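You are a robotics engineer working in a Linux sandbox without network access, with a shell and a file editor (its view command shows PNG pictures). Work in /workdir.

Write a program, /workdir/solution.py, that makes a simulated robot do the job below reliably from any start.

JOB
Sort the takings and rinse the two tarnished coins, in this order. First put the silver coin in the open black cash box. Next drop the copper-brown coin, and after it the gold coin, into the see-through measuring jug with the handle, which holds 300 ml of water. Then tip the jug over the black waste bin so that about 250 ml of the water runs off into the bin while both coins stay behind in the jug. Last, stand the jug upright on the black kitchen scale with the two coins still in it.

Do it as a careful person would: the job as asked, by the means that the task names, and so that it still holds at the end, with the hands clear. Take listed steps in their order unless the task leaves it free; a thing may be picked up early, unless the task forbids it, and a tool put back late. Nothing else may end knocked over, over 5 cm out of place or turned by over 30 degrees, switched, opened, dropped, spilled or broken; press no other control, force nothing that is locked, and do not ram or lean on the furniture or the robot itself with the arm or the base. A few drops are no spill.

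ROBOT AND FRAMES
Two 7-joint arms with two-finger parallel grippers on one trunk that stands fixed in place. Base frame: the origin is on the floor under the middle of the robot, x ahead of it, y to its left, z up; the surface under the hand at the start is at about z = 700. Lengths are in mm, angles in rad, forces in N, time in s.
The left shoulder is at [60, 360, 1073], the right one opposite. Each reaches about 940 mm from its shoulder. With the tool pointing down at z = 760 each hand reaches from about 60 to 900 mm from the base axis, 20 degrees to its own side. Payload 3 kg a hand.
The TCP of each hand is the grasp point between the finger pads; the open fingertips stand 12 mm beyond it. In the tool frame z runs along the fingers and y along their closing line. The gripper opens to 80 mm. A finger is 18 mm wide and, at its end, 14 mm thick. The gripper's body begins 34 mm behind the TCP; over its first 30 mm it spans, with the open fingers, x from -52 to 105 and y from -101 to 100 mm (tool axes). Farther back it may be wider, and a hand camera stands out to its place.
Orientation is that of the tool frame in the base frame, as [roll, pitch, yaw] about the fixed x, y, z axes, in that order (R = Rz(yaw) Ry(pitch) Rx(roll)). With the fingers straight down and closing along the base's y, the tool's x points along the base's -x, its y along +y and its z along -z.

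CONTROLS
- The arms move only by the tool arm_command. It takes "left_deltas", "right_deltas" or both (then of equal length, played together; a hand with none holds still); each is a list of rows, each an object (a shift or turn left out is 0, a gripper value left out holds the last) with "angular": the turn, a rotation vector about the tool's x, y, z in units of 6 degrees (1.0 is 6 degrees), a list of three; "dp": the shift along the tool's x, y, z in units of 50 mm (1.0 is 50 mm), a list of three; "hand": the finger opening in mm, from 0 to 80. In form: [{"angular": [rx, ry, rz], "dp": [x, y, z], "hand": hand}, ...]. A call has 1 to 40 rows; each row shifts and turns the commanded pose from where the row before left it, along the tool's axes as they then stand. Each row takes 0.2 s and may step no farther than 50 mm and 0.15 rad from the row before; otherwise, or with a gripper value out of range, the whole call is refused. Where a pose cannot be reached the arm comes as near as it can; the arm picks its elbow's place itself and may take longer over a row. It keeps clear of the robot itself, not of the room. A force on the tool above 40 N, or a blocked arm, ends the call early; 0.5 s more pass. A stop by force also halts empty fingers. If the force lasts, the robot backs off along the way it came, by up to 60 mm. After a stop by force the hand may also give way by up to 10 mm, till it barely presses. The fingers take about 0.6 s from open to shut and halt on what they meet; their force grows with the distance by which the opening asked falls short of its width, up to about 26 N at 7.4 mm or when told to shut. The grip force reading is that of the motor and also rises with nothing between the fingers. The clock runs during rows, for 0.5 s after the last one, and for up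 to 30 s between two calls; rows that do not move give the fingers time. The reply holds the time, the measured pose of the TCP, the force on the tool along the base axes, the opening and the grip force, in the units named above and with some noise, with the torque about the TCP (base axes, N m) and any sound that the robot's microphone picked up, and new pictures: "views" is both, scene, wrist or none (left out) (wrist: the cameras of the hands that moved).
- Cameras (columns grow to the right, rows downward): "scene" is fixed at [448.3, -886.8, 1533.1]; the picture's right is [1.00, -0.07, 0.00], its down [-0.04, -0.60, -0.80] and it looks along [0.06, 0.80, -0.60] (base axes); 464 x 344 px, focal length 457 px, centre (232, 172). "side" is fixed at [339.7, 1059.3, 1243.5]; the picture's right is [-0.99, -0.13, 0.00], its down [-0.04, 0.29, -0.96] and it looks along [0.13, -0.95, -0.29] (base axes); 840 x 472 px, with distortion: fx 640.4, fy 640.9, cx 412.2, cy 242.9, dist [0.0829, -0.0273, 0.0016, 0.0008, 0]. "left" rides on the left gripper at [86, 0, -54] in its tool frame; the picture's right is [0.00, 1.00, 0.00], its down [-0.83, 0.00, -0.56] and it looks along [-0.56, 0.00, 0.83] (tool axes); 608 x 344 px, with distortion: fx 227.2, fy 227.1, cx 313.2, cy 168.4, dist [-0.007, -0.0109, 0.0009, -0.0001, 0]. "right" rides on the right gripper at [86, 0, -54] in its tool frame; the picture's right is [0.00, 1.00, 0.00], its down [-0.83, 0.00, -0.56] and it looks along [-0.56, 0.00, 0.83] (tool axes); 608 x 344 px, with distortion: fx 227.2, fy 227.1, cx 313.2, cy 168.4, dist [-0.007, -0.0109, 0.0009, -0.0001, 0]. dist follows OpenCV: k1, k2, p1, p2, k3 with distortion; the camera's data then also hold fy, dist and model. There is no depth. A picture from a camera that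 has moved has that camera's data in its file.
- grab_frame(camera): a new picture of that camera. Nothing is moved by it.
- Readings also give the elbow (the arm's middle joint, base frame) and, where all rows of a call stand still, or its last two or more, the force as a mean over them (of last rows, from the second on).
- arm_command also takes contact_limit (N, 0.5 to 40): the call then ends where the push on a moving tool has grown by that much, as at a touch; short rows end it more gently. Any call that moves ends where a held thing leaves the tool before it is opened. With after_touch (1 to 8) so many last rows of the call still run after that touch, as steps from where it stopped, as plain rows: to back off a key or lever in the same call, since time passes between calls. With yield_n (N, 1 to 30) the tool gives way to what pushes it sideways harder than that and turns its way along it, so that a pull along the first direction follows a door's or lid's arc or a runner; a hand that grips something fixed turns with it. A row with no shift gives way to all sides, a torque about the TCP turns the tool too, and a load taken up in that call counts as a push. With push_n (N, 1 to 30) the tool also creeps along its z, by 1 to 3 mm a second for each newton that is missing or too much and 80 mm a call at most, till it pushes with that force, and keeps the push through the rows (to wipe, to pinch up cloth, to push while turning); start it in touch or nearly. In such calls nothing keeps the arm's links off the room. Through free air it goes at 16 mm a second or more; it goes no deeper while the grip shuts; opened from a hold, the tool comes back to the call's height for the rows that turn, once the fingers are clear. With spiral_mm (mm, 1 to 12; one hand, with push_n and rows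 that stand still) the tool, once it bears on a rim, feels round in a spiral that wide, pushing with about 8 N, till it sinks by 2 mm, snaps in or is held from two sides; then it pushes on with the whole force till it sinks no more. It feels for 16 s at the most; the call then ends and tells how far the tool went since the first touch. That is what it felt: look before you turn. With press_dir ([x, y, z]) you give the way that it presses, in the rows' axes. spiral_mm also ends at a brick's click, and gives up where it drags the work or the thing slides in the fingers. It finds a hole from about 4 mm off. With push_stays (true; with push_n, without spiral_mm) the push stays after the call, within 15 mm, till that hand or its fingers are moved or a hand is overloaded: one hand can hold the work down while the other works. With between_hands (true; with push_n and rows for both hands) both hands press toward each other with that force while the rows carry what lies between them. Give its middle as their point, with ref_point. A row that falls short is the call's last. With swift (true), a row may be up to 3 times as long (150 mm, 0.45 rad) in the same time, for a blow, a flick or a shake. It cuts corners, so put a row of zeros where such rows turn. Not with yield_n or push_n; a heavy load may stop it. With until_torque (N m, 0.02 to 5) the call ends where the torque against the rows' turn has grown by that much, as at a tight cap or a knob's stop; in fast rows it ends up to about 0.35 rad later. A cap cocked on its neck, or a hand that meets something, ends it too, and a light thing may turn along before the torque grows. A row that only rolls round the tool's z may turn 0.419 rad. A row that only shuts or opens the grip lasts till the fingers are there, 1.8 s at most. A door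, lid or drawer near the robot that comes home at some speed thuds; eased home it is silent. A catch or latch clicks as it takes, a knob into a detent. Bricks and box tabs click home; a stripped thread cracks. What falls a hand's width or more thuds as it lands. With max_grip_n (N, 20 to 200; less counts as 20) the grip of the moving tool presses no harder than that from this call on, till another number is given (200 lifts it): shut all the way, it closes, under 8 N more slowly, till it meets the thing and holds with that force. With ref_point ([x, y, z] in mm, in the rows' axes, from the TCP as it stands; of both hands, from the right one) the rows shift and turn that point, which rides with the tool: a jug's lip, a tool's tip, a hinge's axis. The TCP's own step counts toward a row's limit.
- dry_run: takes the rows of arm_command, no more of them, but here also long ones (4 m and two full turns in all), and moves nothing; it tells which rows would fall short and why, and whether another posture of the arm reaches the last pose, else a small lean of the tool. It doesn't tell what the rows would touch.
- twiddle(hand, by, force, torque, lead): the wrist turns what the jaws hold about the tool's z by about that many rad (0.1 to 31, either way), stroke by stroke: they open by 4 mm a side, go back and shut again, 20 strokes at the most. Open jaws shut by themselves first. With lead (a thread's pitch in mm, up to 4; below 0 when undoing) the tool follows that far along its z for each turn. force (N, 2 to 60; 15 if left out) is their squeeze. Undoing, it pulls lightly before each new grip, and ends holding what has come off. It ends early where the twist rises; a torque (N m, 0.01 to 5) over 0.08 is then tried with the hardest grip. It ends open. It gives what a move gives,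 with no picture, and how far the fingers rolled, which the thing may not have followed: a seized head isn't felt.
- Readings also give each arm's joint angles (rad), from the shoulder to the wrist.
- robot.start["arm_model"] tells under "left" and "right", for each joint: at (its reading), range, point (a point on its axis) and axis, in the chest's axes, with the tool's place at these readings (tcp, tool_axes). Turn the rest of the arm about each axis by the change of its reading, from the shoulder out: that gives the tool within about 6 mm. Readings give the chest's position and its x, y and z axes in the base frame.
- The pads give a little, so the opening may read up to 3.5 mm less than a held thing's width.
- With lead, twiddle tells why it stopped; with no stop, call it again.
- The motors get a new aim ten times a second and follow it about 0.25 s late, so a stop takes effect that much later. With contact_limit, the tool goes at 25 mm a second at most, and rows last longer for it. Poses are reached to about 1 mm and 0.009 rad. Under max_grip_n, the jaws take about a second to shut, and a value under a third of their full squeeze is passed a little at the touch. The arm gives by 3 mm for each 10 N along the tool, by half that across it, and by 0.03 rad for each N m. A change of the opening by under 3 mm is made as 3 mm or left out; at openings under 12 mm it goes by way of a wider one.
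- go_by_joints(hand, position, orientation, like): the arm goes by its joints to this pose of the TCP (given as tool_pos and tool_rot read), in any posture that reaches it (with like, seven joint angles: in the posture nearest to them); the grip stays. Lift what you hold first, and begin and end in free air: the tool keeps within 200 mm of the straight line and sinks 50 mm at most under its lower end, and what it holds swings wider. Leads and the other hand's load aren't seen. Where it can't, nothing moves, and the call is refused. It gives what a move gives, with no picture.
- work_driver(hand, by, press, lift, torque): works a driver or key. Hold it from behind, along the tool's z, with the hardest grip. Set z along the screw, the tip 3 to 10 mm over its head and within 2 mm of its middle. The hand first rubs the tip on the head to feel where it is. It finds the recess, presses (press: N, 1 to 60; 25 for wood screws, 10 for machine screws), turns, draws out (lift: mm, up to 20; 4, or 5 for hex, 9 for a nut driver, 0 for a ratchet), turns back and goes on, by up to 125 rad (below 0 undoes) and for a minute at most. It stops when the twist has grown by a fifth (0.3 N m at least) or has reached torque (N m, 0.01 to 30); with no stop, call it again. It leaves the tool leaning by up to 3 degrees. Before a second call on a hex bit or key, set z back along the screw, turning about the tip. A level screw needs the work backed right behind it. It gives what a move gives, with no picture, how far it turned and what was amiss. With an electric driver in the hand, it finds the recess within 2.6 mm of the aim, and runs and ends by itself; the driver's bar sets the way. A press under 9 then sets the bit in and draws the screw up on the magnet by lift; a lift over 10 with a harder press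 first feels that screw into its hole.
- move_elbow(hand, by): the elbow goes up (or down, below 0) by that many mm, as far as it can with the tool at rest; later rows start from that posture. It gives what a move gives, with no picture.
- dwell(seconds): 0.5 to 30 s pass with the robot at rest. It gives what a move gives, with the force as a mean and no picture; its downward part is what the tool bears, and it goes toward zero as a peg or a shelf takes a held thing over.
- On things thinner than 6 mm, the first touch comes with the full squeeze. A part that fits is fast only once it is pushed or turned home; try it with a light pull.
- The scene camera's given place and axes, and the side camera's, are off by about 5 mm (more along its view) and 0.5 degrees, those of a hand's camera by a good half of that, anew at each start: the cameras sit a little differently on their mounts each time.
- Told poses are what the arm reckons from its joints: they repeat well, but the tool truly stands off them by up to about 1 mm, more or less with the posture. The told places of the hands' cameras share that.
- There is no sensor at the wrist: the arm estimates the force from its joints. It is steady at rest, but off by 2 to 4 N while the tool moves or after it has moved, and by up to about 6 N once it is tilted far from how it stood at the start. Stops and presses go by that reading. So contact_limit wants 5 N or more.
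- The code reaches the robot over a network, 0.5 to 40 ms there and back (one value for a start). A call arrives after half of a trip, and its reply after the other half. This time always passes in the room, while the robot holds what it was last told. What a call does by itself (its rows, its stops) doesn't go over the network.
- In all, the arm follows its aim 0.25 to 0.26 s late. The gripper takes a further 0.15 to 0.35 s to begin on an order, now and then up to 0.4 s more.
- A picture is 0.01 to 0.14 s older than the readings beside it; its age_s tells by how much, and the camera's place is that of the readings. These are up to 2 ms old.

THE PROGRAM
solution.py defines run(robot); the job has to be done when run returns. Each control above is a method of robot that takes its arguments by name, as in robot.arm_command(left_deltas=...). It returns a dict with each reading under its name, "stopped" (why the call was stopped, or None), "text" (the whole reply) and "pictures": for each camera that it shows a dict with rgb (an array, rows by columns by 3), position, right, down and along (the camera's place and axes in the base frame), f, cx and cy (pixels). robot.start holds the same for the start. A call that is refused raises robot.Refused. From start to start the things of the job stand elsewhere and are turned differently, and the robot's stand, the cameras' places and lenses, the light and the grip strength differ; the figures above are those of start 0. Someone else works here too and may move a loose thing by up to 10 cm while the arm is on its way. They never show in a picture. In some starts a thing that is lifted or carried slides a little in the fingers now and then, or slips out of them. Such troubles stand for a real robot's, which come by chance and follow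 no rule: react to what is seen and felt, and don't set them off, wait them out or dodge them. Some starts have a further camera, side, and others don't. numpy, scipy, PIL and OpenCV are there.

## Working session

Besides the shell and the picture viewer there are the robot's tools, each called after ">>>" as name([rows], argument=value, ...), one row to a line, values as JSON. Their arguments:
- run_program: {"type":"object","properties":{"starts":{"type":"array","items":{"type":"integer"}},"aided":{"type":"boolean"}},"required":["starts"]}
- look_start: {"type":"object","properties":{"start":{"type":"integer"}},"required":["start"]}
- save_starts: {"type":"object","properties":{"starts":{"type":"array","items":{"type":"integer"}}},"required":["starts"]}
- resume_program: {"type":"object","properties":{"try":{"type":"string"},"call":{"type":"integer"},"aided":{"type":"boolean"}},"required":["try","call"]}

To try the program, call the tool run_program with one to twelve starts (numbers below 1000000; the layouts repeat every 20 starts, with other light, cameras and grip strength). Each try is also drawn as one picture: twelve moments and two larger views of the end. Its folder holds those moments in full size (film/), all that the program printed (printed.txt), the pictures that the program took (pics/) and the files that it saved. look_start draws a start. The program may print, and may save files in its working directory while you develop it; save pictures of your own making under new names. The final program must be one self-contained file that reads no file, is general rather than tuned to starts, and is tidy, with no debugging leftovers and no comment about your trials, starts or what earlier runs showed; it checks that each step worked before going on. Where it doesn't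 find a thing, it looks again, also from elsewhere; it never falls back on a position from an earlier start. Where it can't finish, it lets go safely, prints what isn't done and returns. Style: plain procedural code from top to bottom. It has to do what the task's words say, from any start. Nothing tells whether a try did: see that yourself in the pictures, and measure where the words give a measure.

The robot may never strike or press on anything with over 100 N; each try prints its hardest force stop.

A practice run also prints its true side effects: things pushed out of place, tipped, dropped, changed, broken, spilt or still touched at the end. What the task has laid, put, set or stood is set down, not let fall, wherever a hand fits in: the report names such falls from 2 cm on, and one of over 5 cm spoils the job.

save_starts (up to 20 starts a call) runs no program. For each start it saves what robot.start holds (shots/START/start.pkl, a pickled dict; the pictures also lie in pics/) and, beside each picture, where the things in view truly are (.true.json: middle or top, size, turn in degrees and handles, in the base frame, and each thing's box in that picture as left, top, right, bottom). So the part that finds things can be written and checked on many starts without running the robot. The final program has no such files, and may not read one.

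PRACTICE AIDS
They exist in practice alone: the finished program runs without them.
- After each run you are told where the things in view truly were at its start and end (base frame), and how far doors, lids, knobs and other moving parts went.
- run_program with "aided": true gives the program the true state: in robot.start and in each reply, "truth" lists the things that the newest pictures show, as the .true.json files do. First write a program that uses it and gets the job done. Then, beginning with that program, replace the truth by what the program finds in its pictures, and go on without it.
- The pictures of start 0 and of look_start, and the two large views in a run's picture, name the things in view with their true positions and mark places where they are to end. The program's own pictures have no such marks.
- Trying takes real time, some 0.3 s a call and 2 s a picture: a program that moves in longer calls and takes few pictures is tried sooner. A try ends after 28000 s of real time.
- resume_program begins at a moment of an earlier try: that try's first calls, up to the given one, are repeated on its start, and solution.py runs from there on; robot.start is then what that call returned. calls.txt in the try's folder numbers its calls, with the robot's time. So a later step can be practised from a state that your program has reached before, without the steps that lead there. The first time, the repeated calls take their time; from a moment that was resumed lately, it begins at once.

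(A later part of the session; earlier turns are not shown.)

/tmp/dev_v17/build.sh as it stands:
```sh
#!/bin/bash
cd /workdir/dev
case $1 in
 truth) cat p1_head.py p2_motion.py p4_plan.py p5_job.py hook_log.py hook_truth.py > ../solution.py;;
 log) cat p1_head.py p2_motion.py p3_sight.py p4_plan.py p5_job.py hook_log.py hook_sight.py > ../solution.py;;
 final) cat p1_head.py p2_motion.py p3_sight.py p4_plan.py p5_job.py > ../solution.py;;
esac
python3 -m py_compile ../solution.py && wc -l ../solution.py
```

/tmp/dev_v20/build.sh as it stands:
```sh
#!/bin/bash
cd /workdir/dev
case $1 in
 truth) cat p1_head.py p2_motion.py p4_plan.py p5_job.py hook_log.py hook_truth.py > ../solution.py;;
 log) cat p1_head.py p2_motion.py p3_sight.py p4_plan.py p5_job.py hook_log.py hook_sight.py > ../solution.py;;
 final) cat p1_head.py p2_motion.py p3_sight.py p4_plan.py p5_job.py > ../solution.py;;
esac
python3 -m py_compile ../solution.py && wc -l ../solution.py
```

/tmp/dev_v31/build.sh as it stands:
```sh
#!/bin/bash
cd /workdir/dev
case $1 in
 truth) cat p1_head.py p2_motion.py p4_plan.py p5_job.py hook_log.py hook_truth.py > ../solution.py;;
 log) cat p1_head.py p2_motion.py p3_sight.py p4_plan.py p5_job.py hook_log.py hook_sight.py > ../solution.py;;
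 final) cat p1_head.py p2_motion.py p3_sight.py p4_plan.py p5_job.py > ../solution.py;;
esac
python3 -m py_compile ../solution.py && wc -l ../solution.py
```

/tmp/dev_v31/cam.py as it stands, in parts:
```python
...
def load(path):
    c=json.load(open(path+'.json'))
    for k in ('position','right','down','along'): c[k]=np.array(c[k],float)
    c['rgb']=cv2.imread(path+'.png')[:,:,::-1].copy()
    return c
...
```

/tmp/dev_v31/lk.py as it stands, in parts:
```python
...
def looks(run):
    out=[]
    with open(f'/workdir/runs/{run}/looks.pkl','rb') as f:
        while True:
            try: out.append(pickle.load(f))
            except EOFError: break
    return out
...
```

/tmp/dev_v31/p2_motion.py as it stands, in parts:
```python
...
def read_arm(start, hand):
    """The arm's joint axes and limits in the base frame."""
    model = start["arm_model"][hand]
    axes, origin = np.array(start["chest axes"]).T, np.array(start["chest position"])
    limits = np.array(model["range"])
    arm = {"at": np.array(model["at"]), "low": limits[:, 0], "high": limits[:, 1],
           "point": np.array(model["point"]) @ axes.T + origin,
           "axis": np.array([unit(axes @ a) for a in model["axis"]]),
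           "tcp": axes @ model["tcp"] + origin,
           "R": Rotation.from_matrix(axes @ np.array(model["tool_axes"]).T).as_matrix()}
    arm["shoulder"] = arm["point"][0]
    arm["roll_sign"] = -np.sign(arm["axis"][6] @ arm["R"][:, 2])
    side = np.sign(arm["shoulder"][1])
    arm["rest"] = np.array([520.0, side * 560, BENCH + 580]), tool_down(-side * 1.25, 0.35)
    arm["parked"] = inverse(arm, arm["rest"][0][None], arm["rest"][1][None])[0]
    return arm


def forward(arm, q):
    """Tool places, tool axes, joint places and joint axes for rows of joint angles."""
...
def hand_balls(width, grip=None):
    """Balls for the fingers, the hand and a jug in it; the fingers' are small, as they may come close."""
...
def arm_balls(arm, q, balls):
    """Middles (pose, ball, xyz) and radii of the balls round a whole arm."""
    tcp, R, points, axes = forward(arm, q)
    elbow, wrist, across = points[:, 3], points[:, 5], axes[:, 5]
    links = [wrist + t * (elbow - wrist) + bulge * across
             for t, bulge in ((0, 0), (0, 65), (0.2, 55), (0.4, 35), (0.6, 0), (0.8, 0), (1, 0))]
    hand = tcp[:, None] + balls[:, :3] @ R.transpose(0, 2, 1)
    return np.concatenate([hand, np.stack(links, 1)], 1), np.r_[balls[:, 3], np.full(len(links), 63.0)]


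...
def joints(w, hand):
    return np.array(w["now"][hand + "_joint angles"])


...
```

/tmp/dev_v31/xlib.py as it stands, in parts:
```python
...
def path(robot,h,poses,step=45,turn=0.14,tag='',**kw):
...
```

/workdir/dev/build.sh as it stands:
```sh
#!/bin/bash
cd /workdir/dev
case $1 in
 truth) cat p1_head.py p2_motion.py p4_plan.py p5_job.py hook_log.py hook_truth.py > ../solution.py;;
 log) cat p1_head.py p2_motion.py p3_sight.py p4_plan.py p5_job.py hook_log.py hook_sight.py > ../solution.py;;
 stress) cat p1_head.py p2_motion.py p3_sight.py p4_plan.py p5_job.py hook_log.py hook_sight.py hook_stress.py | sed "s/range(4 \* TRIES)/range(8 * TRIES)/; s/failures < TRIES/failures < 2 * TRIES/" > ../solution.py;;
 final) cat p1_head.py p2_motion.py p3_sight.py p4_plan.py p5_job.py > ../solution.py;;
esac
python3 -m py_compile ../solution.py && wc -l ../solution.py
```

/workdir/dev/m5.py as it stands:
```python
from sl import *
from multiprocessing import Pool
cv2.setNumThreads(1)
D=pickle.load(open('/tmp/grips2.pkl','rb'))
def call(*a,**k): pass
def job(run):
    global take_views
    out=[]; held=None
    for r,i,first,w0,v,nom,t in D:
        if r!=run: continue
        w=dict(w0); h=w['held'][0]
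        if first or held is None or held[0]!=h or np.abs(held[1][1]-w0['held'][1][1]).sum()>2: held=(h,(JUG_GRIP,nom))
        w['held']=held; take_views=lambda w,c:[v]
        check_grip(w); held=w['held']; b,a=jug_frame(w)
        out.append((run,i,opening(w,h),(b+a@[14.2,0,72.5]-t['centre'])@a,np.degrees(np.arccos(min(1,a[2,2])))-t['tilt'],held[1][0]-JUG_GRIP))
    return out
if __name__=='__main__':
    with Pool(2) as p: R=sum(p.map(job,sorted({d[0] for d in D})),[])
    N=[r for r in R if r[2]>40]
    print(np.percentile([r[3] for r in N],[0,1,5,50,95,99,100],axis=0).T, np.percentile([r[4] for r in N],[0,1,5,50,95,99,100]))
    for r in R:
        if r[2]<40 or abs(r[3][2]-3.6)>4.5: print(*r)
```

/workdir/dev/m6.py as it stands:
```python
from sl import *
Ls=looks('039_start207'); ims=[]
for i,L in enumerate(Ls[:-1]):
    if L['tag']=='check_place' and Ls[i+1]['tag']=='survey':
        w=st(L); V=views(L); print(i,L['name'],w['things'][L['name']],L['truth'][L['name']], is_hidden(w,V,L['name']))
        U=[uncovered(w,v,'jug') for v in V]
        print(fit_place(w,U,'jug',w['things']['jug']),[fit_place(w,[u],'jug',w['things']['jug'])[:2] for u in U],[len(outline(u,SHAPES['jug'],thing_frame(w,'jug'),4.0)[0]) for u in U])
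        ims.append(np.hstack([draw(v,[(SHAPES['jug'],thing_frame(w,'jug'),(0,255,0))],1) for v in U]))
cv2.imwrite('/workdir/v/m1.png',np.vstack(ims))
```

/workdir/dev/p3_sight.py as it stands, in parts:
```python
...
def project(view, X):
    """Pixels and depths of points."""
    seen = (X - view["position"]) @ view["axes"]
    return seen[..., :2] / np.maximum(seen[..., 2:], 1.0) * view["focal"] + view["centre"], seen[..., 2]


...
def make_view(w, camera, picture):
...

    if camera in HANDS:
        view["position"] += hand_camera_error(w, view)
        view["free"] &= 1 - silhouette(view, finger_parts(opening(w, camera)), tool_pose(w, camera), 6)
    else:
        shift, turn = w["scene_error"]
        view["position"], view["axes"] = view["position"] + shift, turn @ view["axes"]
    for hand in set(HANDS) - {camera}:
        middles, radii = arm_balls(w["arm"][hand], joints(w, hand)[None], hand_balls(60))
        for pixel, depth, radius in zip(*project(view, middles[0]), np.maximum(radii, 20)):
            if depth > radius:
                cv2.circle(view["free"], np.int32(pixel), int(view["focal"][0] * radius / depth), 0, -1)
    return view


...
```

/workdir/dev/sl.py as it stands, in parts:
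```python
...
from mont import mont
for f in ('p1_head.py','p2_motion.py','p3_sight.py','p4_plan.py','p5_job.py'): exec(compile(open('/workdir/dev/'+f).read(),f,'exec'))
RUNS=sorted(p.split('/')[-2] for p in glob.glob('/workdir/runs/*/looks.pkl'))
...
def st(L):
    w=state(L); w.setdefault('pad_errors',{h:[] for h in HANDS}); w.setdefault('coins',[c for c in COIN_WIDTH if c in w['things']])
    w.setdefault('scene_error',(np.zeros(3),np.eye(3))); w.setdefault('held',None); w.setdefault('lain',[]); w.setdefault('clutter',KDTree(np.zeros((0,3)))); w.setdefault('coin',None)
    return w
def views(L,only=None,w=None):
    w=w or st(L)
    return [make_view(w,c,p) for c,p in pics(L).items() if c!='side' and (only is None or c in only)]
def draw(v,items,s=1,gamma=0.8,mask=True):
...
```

View /workdir/v/m1.png

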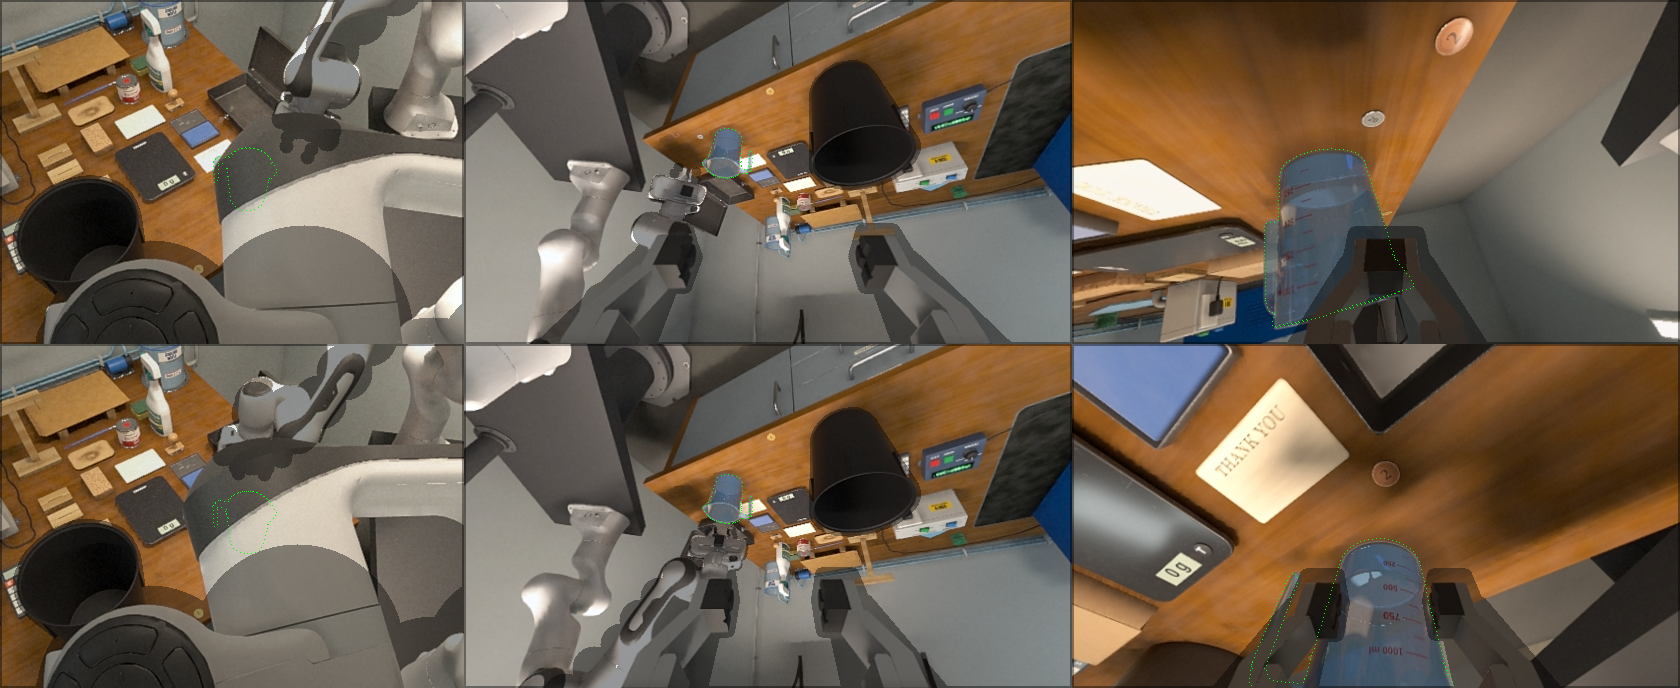

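```bash
cd /workdir/dev; cat > /tmp/ed.py <<'E'
def sub(f,a,b):
    s=open(f).read(); assert s.count(a)==1,(f,a,s.count(a)); open(f,'w').write(s.replace(a,b))
sub('p3_sight.py','''        middles, radii = arm_balls(w["arm"][hand], joints(w, hand)[None], hand_balls(60))
        for pixel, depth, radius in zip(*project(view, middles[0]), np.maximum(radii, 20)):
''','''        arm, q = w["arm"][hand], joints(w, hand)[None]
        middles, radii = arm_balls(arm, q, hand_balls(60))
        _, _, points, axes = forward(arm, q)
        upper_arm = np.linspace(points[0, 1], points[0, 3], 7)[:, None] + np.outer((-35, 35), axes[0, 3])
        middles, radii = np.vstack([middles[0], *upper_arm]), np.r_[radii, np.full(14, 72.0)]
        for pixel, depth, radius in zip(*project(view, middles), np.maximum(radii, 20)):
''')
E
python3 /tmp/ed.py; sed -i 's/^from sl import \*$/import sl\nfrom sl import */; s/    global take_views//; s/take_views=lambda w,c:\[v\]/sl.take_views=lambda w,c:[v]; sl.call=lambda *a,**k:0/' m5.py; python3 m5.py
cat > m7.py <<'E'
from sl import *
ims=[]
for run in ('039_start207','039_start206','039_start200','039_start204'):
    Ls=[L for L in looks(run) if 'scene' in L['pictures']]
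    for L in Ls[1::max(1,len(Ls)//4)][:4]:
        v=views(L,['scene'])[0]; im=draw(v,[],1); im[v['free']==0,2]=np.minimum(255,im[v['free']==0,2]+60.); ims.append(cv2.resize(im,(400,297)))
cv2.imwrite('/workdir/v/m1.png',np.vstack([np.hstack(ims[i:i+4]) for i in (0,4,8,12)]))
E
python3 m7.py
```

```text
[[-3.26 -2.02 -1.35 -0.18  1.99  2.78  2.93]
 [-1.96 -1.65 -1.1   0.2   1.17  1.61  2.21]
 [-2.71 -2.02 -1.21  1.69  3.3   4.37  5.27]] [-2.   -1.21 -0.97  0.09  0.79  1.03  1.39]
011_start40 26 47.9 [ 2.52  0.04 -1.12] 0.47542824210041346 [-3.42  0.    2.01]
011_start40 28 47.9 [ 2.83 -0.35 -1.66] 0.40639974251243416 [-3.47  0.    2.5 ]
011_start40 29 47.9 [ 2.59 -0.66 -2.39] 0.9984040100171967 [-2.52  0.    2.93]
017_start61 29 47.7 [-0.18  0.28 -1.56] 0.7940656096756129 [-0.96  0.    3.38]
017_start63 33 47.9 [-1.05 -0.4  -2.1 ] 0.16164625570981173 [-0.9   0.    2.15]
017_start63 34 47.9 [-0.14  0.18 -1.47] 0.785733551350134 [-0.76  0.    2.15]
017_start68 26 48.1 [ 0.81  0.93 -0.93] 0.7998118382721771 [-2.15  0.    0.76]
017_start69 23 4.8 [-1.   -1.01  1.83] 0.21848255502999048 [-26.24 -22.62  26.38]
017_start69 24 2.9 [-0.52 -1.4   2.05] -0.2287962686826548 [-29.18 -28.44  35.05]
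017_start69 25 2.9 [-1.03 -2.24  2.56] -0.023749321951978875 [-29.56 -28.9   31.91]
017_start69 26 2.9 [-1.12 -2.09  1.89] -0.23309982402297003 [-29.87 -29.04  31.51]
017_start69 27 2.9 [-1.15 -1.68  1.4 ] 0.12756015040902335 [-30.28 -29.49  28.85]
017_start69 28 2.9 [-0.88 -1.95  2.23] -0.3232018927982123 [-30.24 -29.57  28.54]
017_start69 29 2.9 [-1.24 -2.34  1.26] -0.3735699528508283 [-30.58 -30.09  24.61]
017_start69 30 2.9 [-1.31 -1.64  1.72] -0.023954759068118836 [-30.54 -29.84  24.42]
017_start69 31 2.9 [-1.22 -1.98  1.79] 0.08418148293630523 [-31.2  -30.13  19.55]
017_start69 32 2.9 [-0.56 -2.72  1.73] -0.24314108630855236 [-31.13 -29.43  19.89]
017_start69 33 2.9 [-0.72 -1.98  1.94] 1.053377813973743 [-31.28 -29.8   19.73]
017_start69 34 2.9 [-0.65 -1.99  1.39] 0.8656399822234864 [-31.27 -29.79  19.62]
017_start69 35 2.9 [-0.37 -2.3   1.56] 0.708428727143986 [-31.36 -29.93  19.9 ]
017_start69 36 2.9 [-0.37 -1.62  1.82] 0.7079750555705062 [-31.04 -29.84  19.72]
017_start71 27 48.0 [-0.5   0.55 -1.09] -0.15749984660607907 [-1.83  0.    1.34]
019_start74 27 48.0 [-0.29  1.38 -1.18] -0.23981908212218883 [-1.8  0.   1.8]
019_start74 28 47.9 [-0.06  1.48 -1.31] -0.9780766813626656 [-2.    0.    2.55]
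019_start74 29 47.9 [ 0.54  1.35 -1.59] -0.049327291296194176 [-1.85  0.    1.7 ]
019_start75 28 47.3 [ 2.76 -0.52 -1.78] -0.176531178102735 [-2.91  0.    4.3 ]
019_start75 29 47.3 [ 2.92 -0.44 -1.82] -0.3646750647518786 [-3.03  0.    4.16]
019_start79 36 48.1 [ 0.98  0.75 -2.53] 0.20723926584786057 [-1.36  0.    1.33]
019_start79 37 48.1 [ 1.86  0.1  -1.74] -0.3944132750804812 [-2.03  0.    0.67]
019_start79 38 48.1 [ 1.52 -0.39 -2.71] 0.42295413001930626 [-1.77  0.    1.26]
019_start79 39 48.1 [ 0.99 -0.4  -1.48] 0.3828602845488547 [-1.52  0.    0.05]
019_start80 31 48.0 [ 0.89  0.78 -1.47] -0.3144076709146688 [-2.66  0.    2.32]
019_start80 33 47.8 [ 1.08  0.65 -1.74] -0.4689574262184948 [-2.66  0.    2.11]
020_start77 31 47.9 [-0.27  0.48 -1.05] 0.6628352643986091 [-0.73  0.    1.48]
020_start84 31 24.5 [-80.36  22.36 103.74] 0.6899981077809905 [-11.75  -0.     0.41]
020_start86 29 47.7 [ 0.65  0.07 -1.16] 0.04155191724802876 [-2.11 -0.    4.66]
033_start128 23 48.0 [-0.27  0.63 -1.86] -0.884436371068752 [-1.8   0.    1.44]
038_start202 142 47.8 [-0.22  0.25 -1.58] 1.0109307449655063 [-0.87  0.    1.71]
038_start202 143 47.8 [ 0.36  0.03 -1.17] 1.0458662825435425 [-0.8   0.    1.71]
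```

View /workdir/v/m1.png

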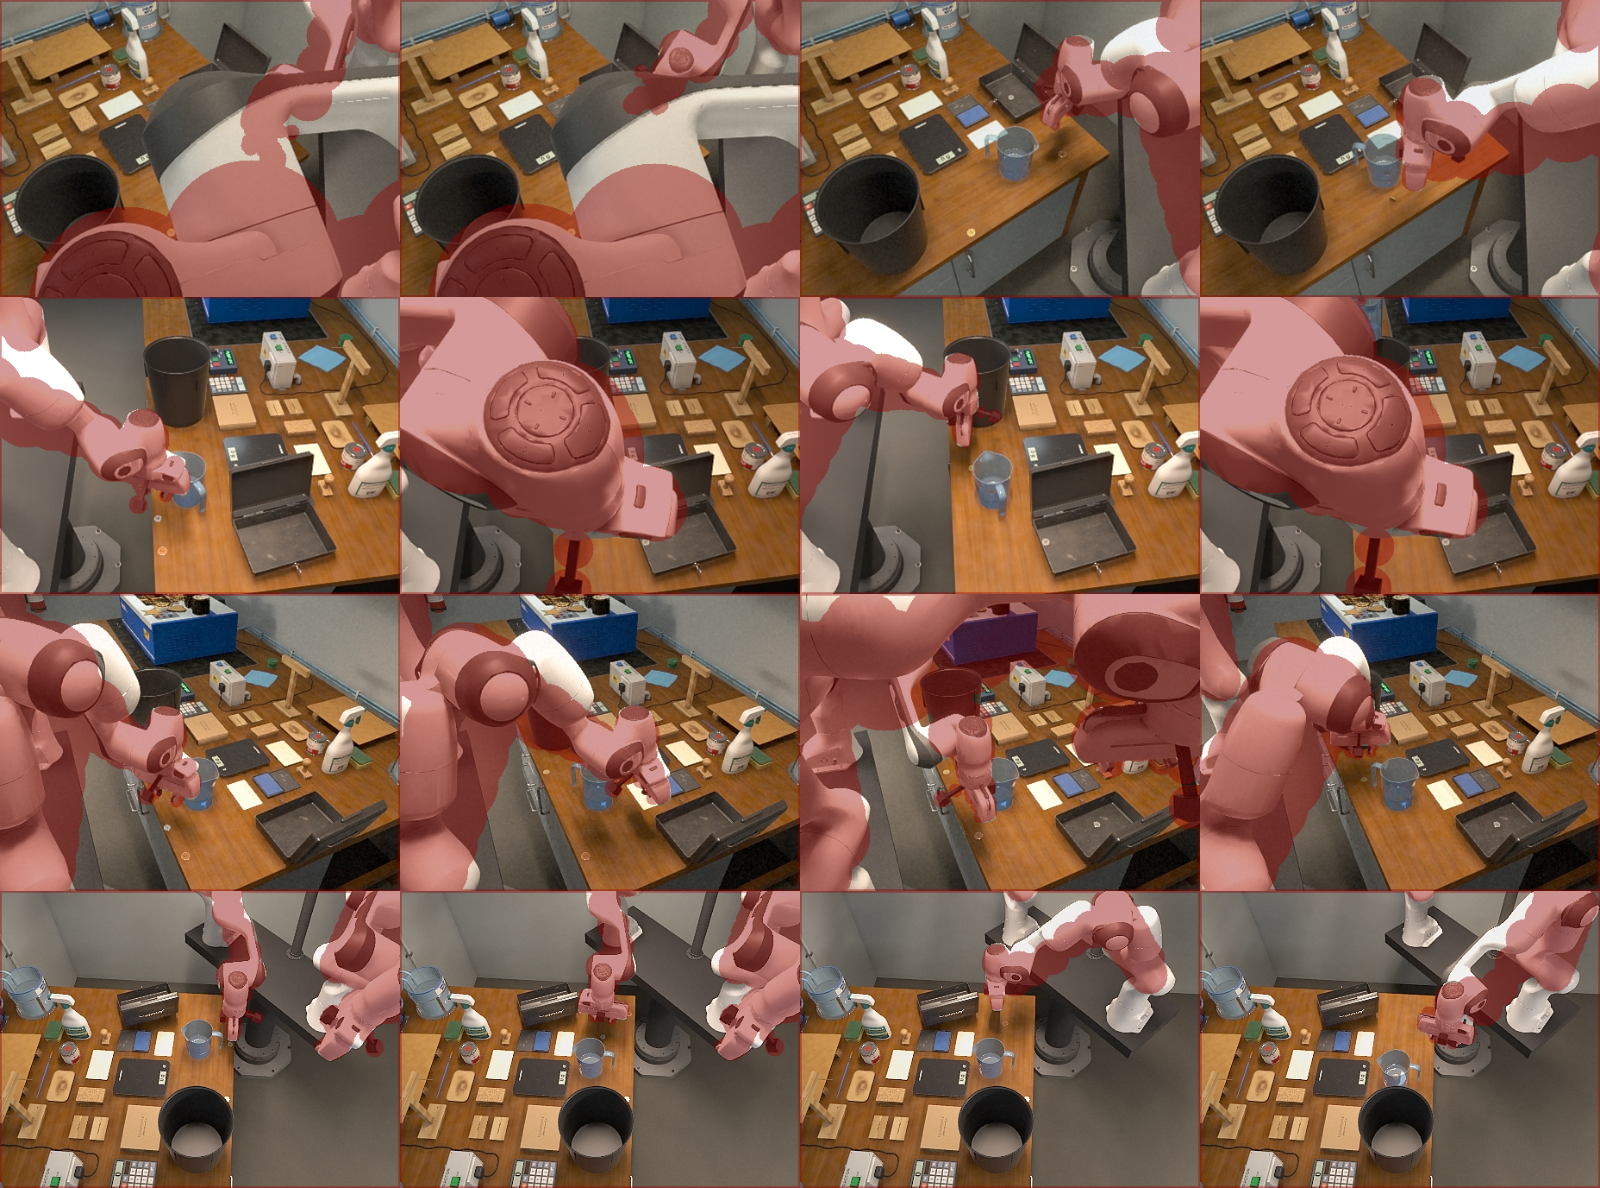

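```bash
cd /workdir/dev; sed -i 's/links = \[wrist + t \* (elbow - wrist) + bulge \* across/links = [wrist + t * (elbow - wrist) - bulge * across/' p2_motion.py; grep -n "bulge" p2_motion.py; python3 m7.py; python3 - <<'E'
import pickle,glob,numpy as np
for f in sorted(glob.glob('/workdir/shots/*/start.pkl'))[:22]:
    s=pickle.load(open(f,'rb')); o=[]
    for h in ('left','right'):
        m=s['arm_model'][h]; p=np.array(m['point']); a=np.array(m['axis'])
        o.append(np.round([a[0,2],a[5]@np.cross(a[6],(p[6]-p[5])/88),a[6]@np.array(m['tool_axes'])[2]],1).tolist())
    print(f.split('/')[-2],o,end=' | ')
E
```

```text
87:    links = [wrist + t * (elbow - wrist) - bulge * across
88:             for t, bulge in ((0, 0), (0, 65), (0.2, 55), (0.4, 35), (0.6, 0), (0.8, 0), (1, 0))]
0 [[-1.0, 1.0, -1.0], [1.0, -1.0, 1.0]] | 1 [[-1.0, 1.0, -1.0], [1.0, -1.0, 1.0]] | 10 [[-1.0, 1.0, -1.0], [1.0, -1.0, 1.0]] | 11 [[-1.0, 1.0, -1.0], [1.0, -1.0, 1.0]] | 12 [[-1.0, 1.0, -1.0], [1.0, -1.0, 1.0]] | 13 [[-1.0, 1.0, -1.0], [1.0, -1.0, 1.0]] | 14 [[-1.0, 1.0, -1.0], [1.0, -1.0, 1.0]] | 15 [[-1.0, 1.0, -1.0], [1.0, -1.0, 1.0]] | 16 [[-1.0, 1.0, -1.0], [1.0, -1.0, 1.0]] | 17 [[-1.0, 1.0, -1.0], [1.0, -1.0, 1.0]] | 18 [[-1.0, 1.0, -1.0], [1.0, -1.0, 1.0]] | 19 [[-1.0, 1.0, -1.0], [1.0, -1.0, 1.0]] | 2 [[-1.0, 1.0, -1.0], [1.0, -1.0, 1.0]] | 3 [[-1.0, 1.0, -1.0], [1.0, -1.0, 1.0]] | 4 [[-1.0, 1.0, -1.0], [1.0, -1.0, 1.0]] | 5 [[-1.0, 1.0, -1.0], [1.0, -1.0, 1.0]] | 6 [[-1.0, 1.0, -1.0], [1.0, -1.0, 1.0]] | 7 [[-1.0, 1.0, -1.0], [1.0, -1.0, 1.0]] | 8 [[-1.0, 1.0, -1.0], [1.0, -1.0, 1.0]] | 9 [[-1.0, 1.0, -1.0], [1.0, -1.0, 1.0]] | 
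```

View /workdir/v/m1.png

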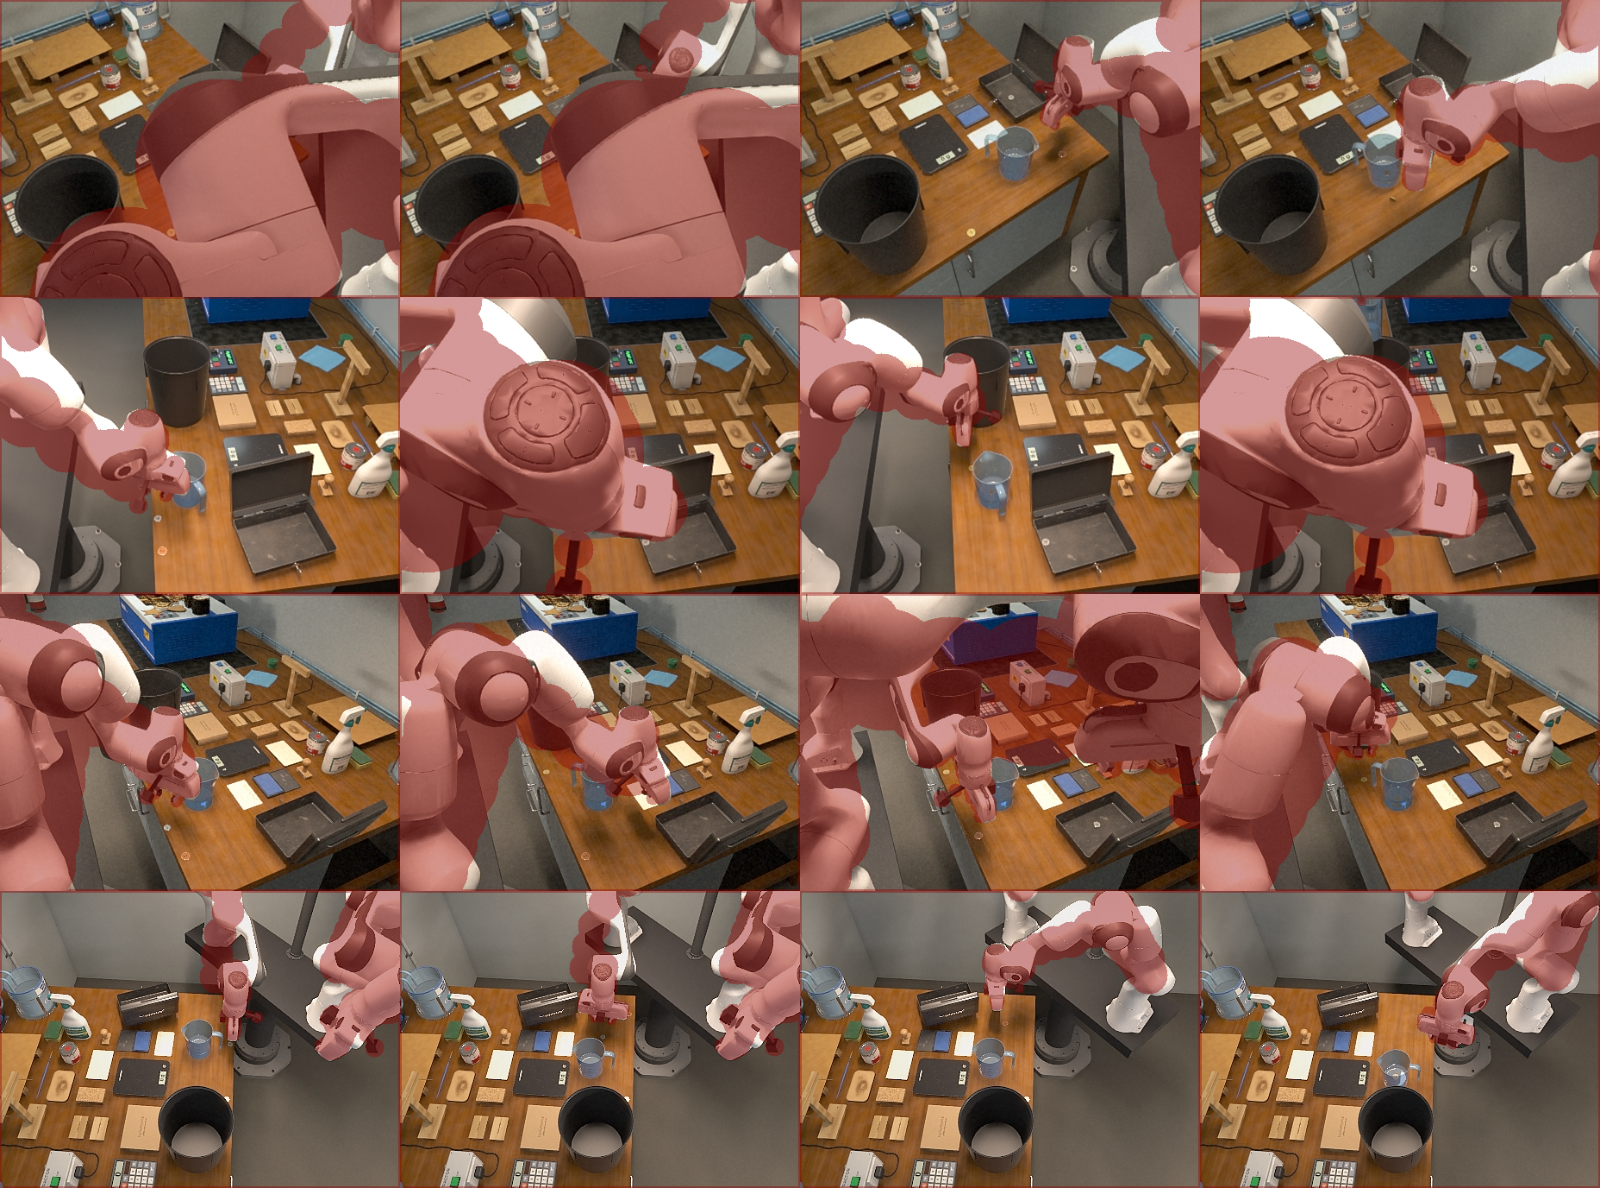

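```bash
cd /workdir/dev; cat > /tmp/ed.py <<'E'
def sub(f,a,b):
    s=open(f).read(); assert s.count(a)==1,(f,a,s.count(a)); open(f,'w').write(s.replace(a,b))
sub('p2_motion.py','''    elbow, wrist, across = points[:, 3], points[:, 5], axes[:, 5]
    links = [wrist + t * (elbow - wrist) - bulge * across
             for t, bulge in ((0, 0), (0, 65), (0.2, 55), (0.4, 35), (0.6, 0), (0.8, 0), (1, 0))]
''','''    elbow, wrist, across = points[:, 3], points[:, 5], -arm["side"] * axes[:, 5]
    forearm = axes[:, 4] * np.sum(axes[:, 4] * (elbow - wrist), 1, keepdims=True)
    links = [elbow] + [wrist + t * forearm + bulge * across
                       for t, bulge in ((0, 0), (0, 65), (0.2, 60), (0.4, 40), (0.6, 0), (0.85, 0))]
''')
sub('p2_motion.py','''    side = np.sign(arm["shoulder"][1])
''','''    side = arm["side"] = np.sign(arm["shoulder"][1])
''')
sub('sl.py','''    return w
def views''','''    for a in w['arm'].values(): a['side']=np.sign(a['shoulder'][1])
    return w
def views''')
E
python3 /tmp/ed.py; python3 m7.py
```

```text
(no output)
```

View /workdir/v/m1.png

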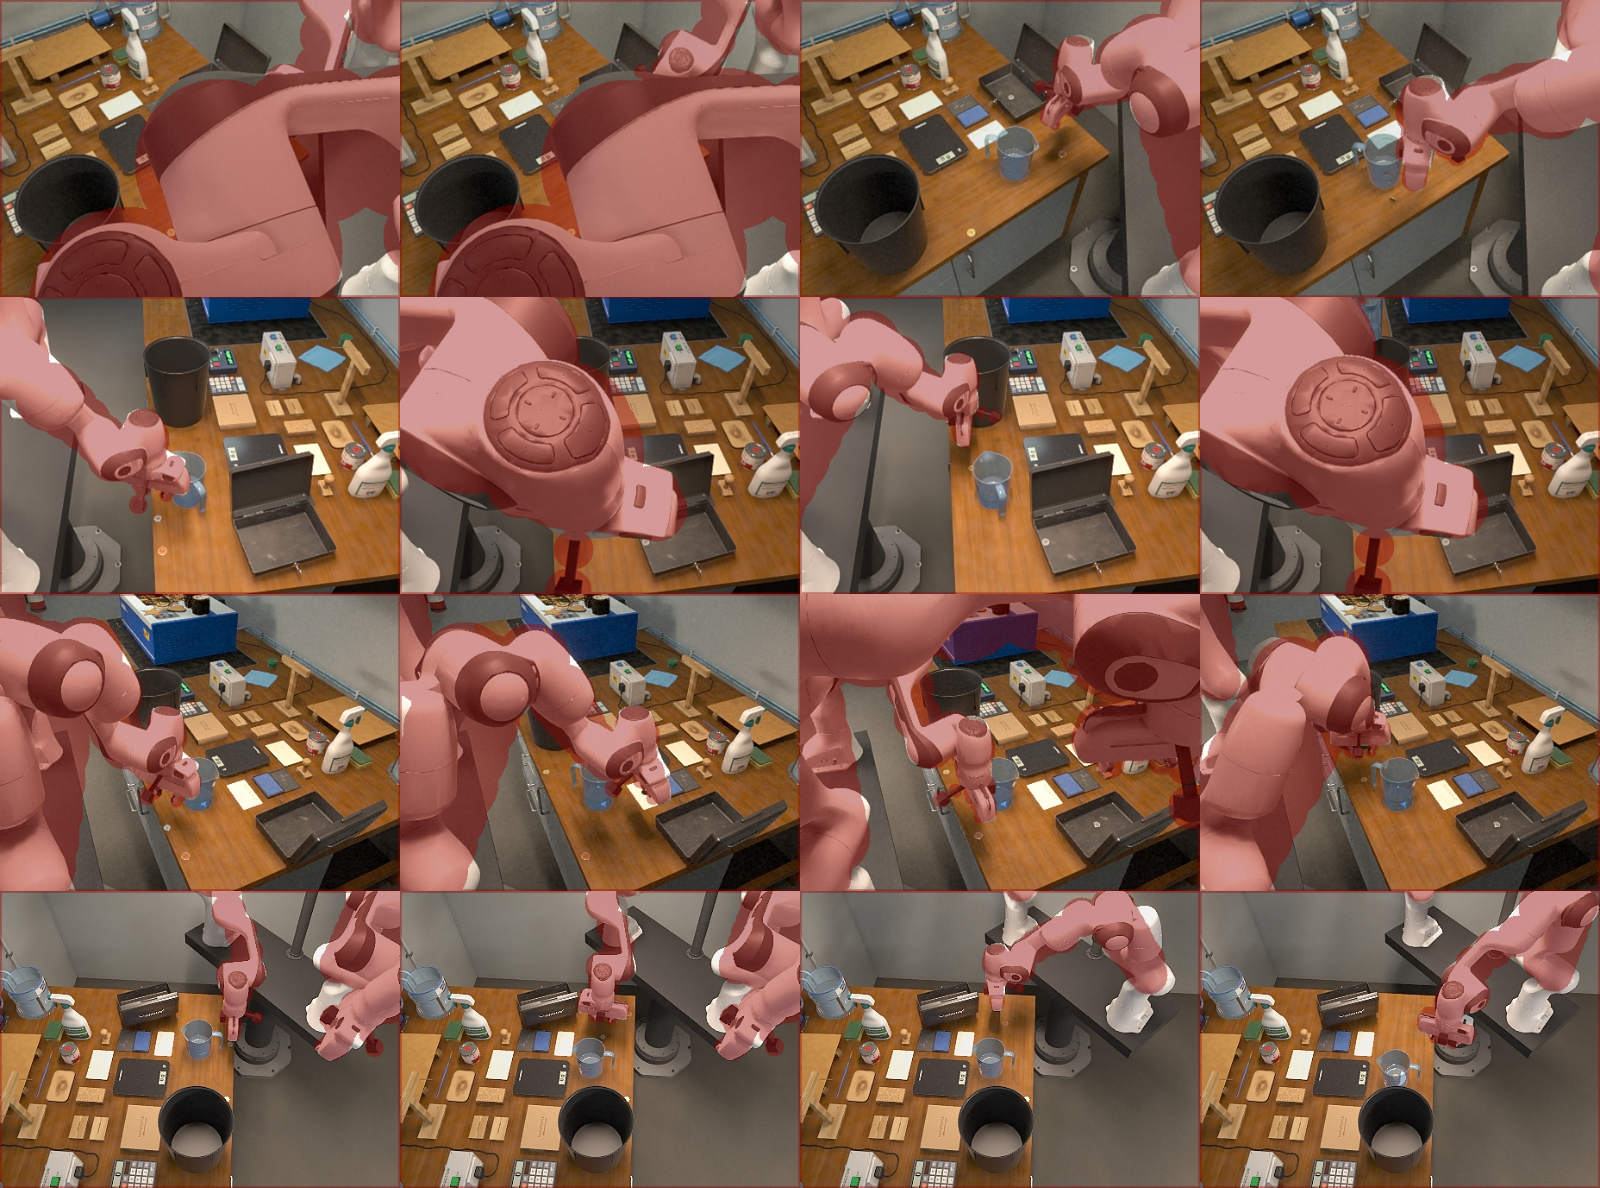

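```bash
cd /workdir/dev; python3 m6.py; sed -n 30,60p k2.py; (time python3 k2.py new) 2>&1 | tail -40
```

```text
35 jug [513.47  -5.32  -0.16] [513.97  -5.78  -0.16] False
(np.float64(247.20807971543152), np.float64(0.5929005683832127), array([512.57,  -5.74,  -0.17])) [(np.float64(35.39961537659723), np.float64(0.5158513132719343)), (np.float64(130.2233969540695), np.float64(0.6742051636611193)), (np.float64(114.42313179955318), np.float64(0.5487459386946808))] [5, 63, 100]
56 jug [514.41  -7.34  -0.12] [513.97  -5.78  -0.16] False
(np.float64(236.91272109797512), np.float64(0.6701761267155861), array([512.93,  -4.62,  -0.19])) [(np.float64(-0.0), np.float64(0.0)), (np.float64(147.5051891441531), np.float64(0.7143404189442503)), (np.float64(82.70612573112713), np.float64(0.5912187525743913))] [0, 66, 60]
            e=moved_by(r[n],t) if n in r else -1
            if injug or not fresh: out.append((run,i,kind+'_hidden',n,e))
            else: out.append((run,i,kind,n,e))
    return out
if __name__=='__main__':
    R=sum(Pool(int(os.cpu_count())).map(job,NEW,1),[]); pickle.dump(R,open(f'/tmp/k2_{sys.argv[1]}.pkl','wb'))
    for kind in sorted({r[2] for r in R}):
        E=np.array([r[4] for r in R if r[2]==kind]); print(kind,len(E),'none',(E<0).sum(),'wrong',(E>12).sum(),'mean',E[(E>=0)&(E<12)].mean().round(2) if ((E>=0)&(E<12)).any() else None)
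    if len(sys.argv)>2:
        O=pickle.load(open(f'/tmp/k2_{sys.argv[2]}.pkl','rb')); O={o[:4]:o[4] for o in O}; c=lambda e:'none' if e<0 else 'WRONG' if e>12 else 'ok'
        for r in R:
            if r[:4] in O and c(O[r[:4]])!=c(r[4]): print(r[:4],c(O[r[:4]]),'->',c(r[4]),round(r[4]))
Still running in the background as job /tmp/bash_jobs.1000/d81819cec4d9 (pid 9250).
```

```bash
tail -22 /tmp/bash_jobs.1000/d81819cec4d9/stdout; ls -la /tmp/k2_*; cd /workdir/dev; python3 - <<'E'
import pickle,glob,os
R=pickle.load(open('/tmp/k2_new.pkl','rb'))
fs=sorted(glob.glob('/tmp/k2_*.pkl'),key=os.path.getmtime); O={o[:4]:o[4] for o in pickle.load(open(fs[-2],'rb'))}; print(fs[-2]); c=lambda e:'none' if e<0 else 'WRONG' if e>12 else 'ok'
for r in R:
    if r[:4] in O and c(O[r[:4]])!=c(r[4]): print(r[:4],c(O[r[:4]]),'->',c(r[4]),round(r[4]))
print([ (r[:4],round(r[4])) for r in R if r[4]>12 and r[0]>='038'])
E
```

```text
(np.float64(236.91272109797512), np.float64(0.6701761267155861), array([512.93,  -4.62,  -0.19])) [(np.float64(-0.0), np.float64(0.0)), (np.float64(147.5051891441531), np.float64(0.7143404189442503)), (np.float64(82.70612573112713), np.float64(0.5912187525743913))] [0, 66, 60]
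            e=moved_by(r[n],t) if n in r else -1
            if injug or not fresh: out.append((run,i,kind+'_hidden',n,e))
            else: out.append((run,i,kind,n,e))
    return out
if __name__=='__main__':
    R=sum(Pool(int(os.cpu_count())).map(job,NEW,1),[]); pickle.dump(R,open(f'/tmp/k2_{sys.argv[1]}.pkl','wb'))
    for kind in sorted({r[2] for r in R}):
        E=np.array([r[4] for r in R if r[2]==kind]); print(kind,len(E),'none',(E<0).sum(),'wrong',(E>12).sum(),'mean',E[(E>=0)&(E<12)].mean().round(2) if ((E>=0)&(E<12)).any() else None)
    if len(sys.argv)>2:
        O=pickle.load(open(f'/tmp/k2_{sys.argv[2]}.pkl','rb')); O={o[:4]:o[4] for o in O}; c=lambda e:'none' if e<0 else 'WRONG' if e>12 else 'ok'
        for r in R:
            if r[:4] in O and c(O[r[:4]])!=c(r[4]): print(r[:4],c(O[r[:4]]),'->',c(r[4]),round(r[4]))
arr 223 none 127 wrong 0 mean 1.25
arr_hidden 102 none 93 wrong 5 mean 1.76
check 589 none 15 wrong 1 mean 1.26
check_hidden 36 none 0 wrong 12 mean 2.4
survey 396 none 41 wrong 0 mean 2.3

real	18m59.958s
user	35m55.273s
sys	0m21.263s
-rw-r--r-- 1 agent agent 23709 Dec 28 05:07 /tmp/k2_a.pkl
-rw-r--r-- 1 agent agent 55021 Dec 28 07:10 /tmp/k2_new.pkl
-rw-r--r-- 1 agent agent 23667 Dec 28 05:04 /tmp/k2_old.pkl
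/tmp/k2_a.pkl
[(('039_start204', 65, 'arr_hidden', 'copper'), 110), (('039_start204', 67, 'check_hidden', 'copper'), 110), (('039_start204', 68, 'check_hidden', 'copper'), 110), (('039_start207', 89, 'check_hidden', 'copper'), 13), (('039_start207', 90, 'check_hidden', 'copper'), 13)]
```

```bash
cd /workdir/dev; ./build.sh final; awk 'length>120{print FILENAME": "FNR": "length}' p?_*.py; grep -n "DEV\|DBG\|open(" ../solution.py; python3 -m pyflakes ../solution.py 2>&1 | head; cp ../solution.py /tmp/final_v40.py; rm -rf /tmp/dev_v40; mkdir /tmp/dev_v40; cp p?_*.py /tmp/dev_v40; cat fin.py
```

```text
1595 ../solution.py
python3.13: No module named pyflakes
"""fin.py NNN: montage of the last hand picture (jug from above) and the display for each try."""
import sys,glob,json,re,cv2,numpy as np
sys.path.insert(0,'/workdir/dev')
from mont import mont
ims=[]
for d in sorted(sum([glob.glob(f'/workdir/runs/{a}_*') for a in sys.argv[1:]],[]),key=lambda d:int(d.split('start')[1])):
    f=sorted([p for p in glob.glob(d+'/pics/*.png') if re.search('left|right',p.split('/')[-1])],key=lambda p:int(p.split('/')[-1].split('_')[0]))[-1]
    im=cv2.imread(f)[:,124:504].copy(); im=np.uint8((im/255)**0.85*255)
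    cv2.putText(im,d.split('/')[-1],(4,14),0,0.5,(0,255,255),1); ims.append(im)
    P=[l.strip() for l in open(d+'/printed.txt')]
    print(d.split('/')[-1],sum(l.startswith('Done') for l in P),[l for l in P if not l.startswith('Done')],open(d+'/calls.txt').read().split('\n')[-2])
mont(ims,'/workdir/v/fin.png',4)
```

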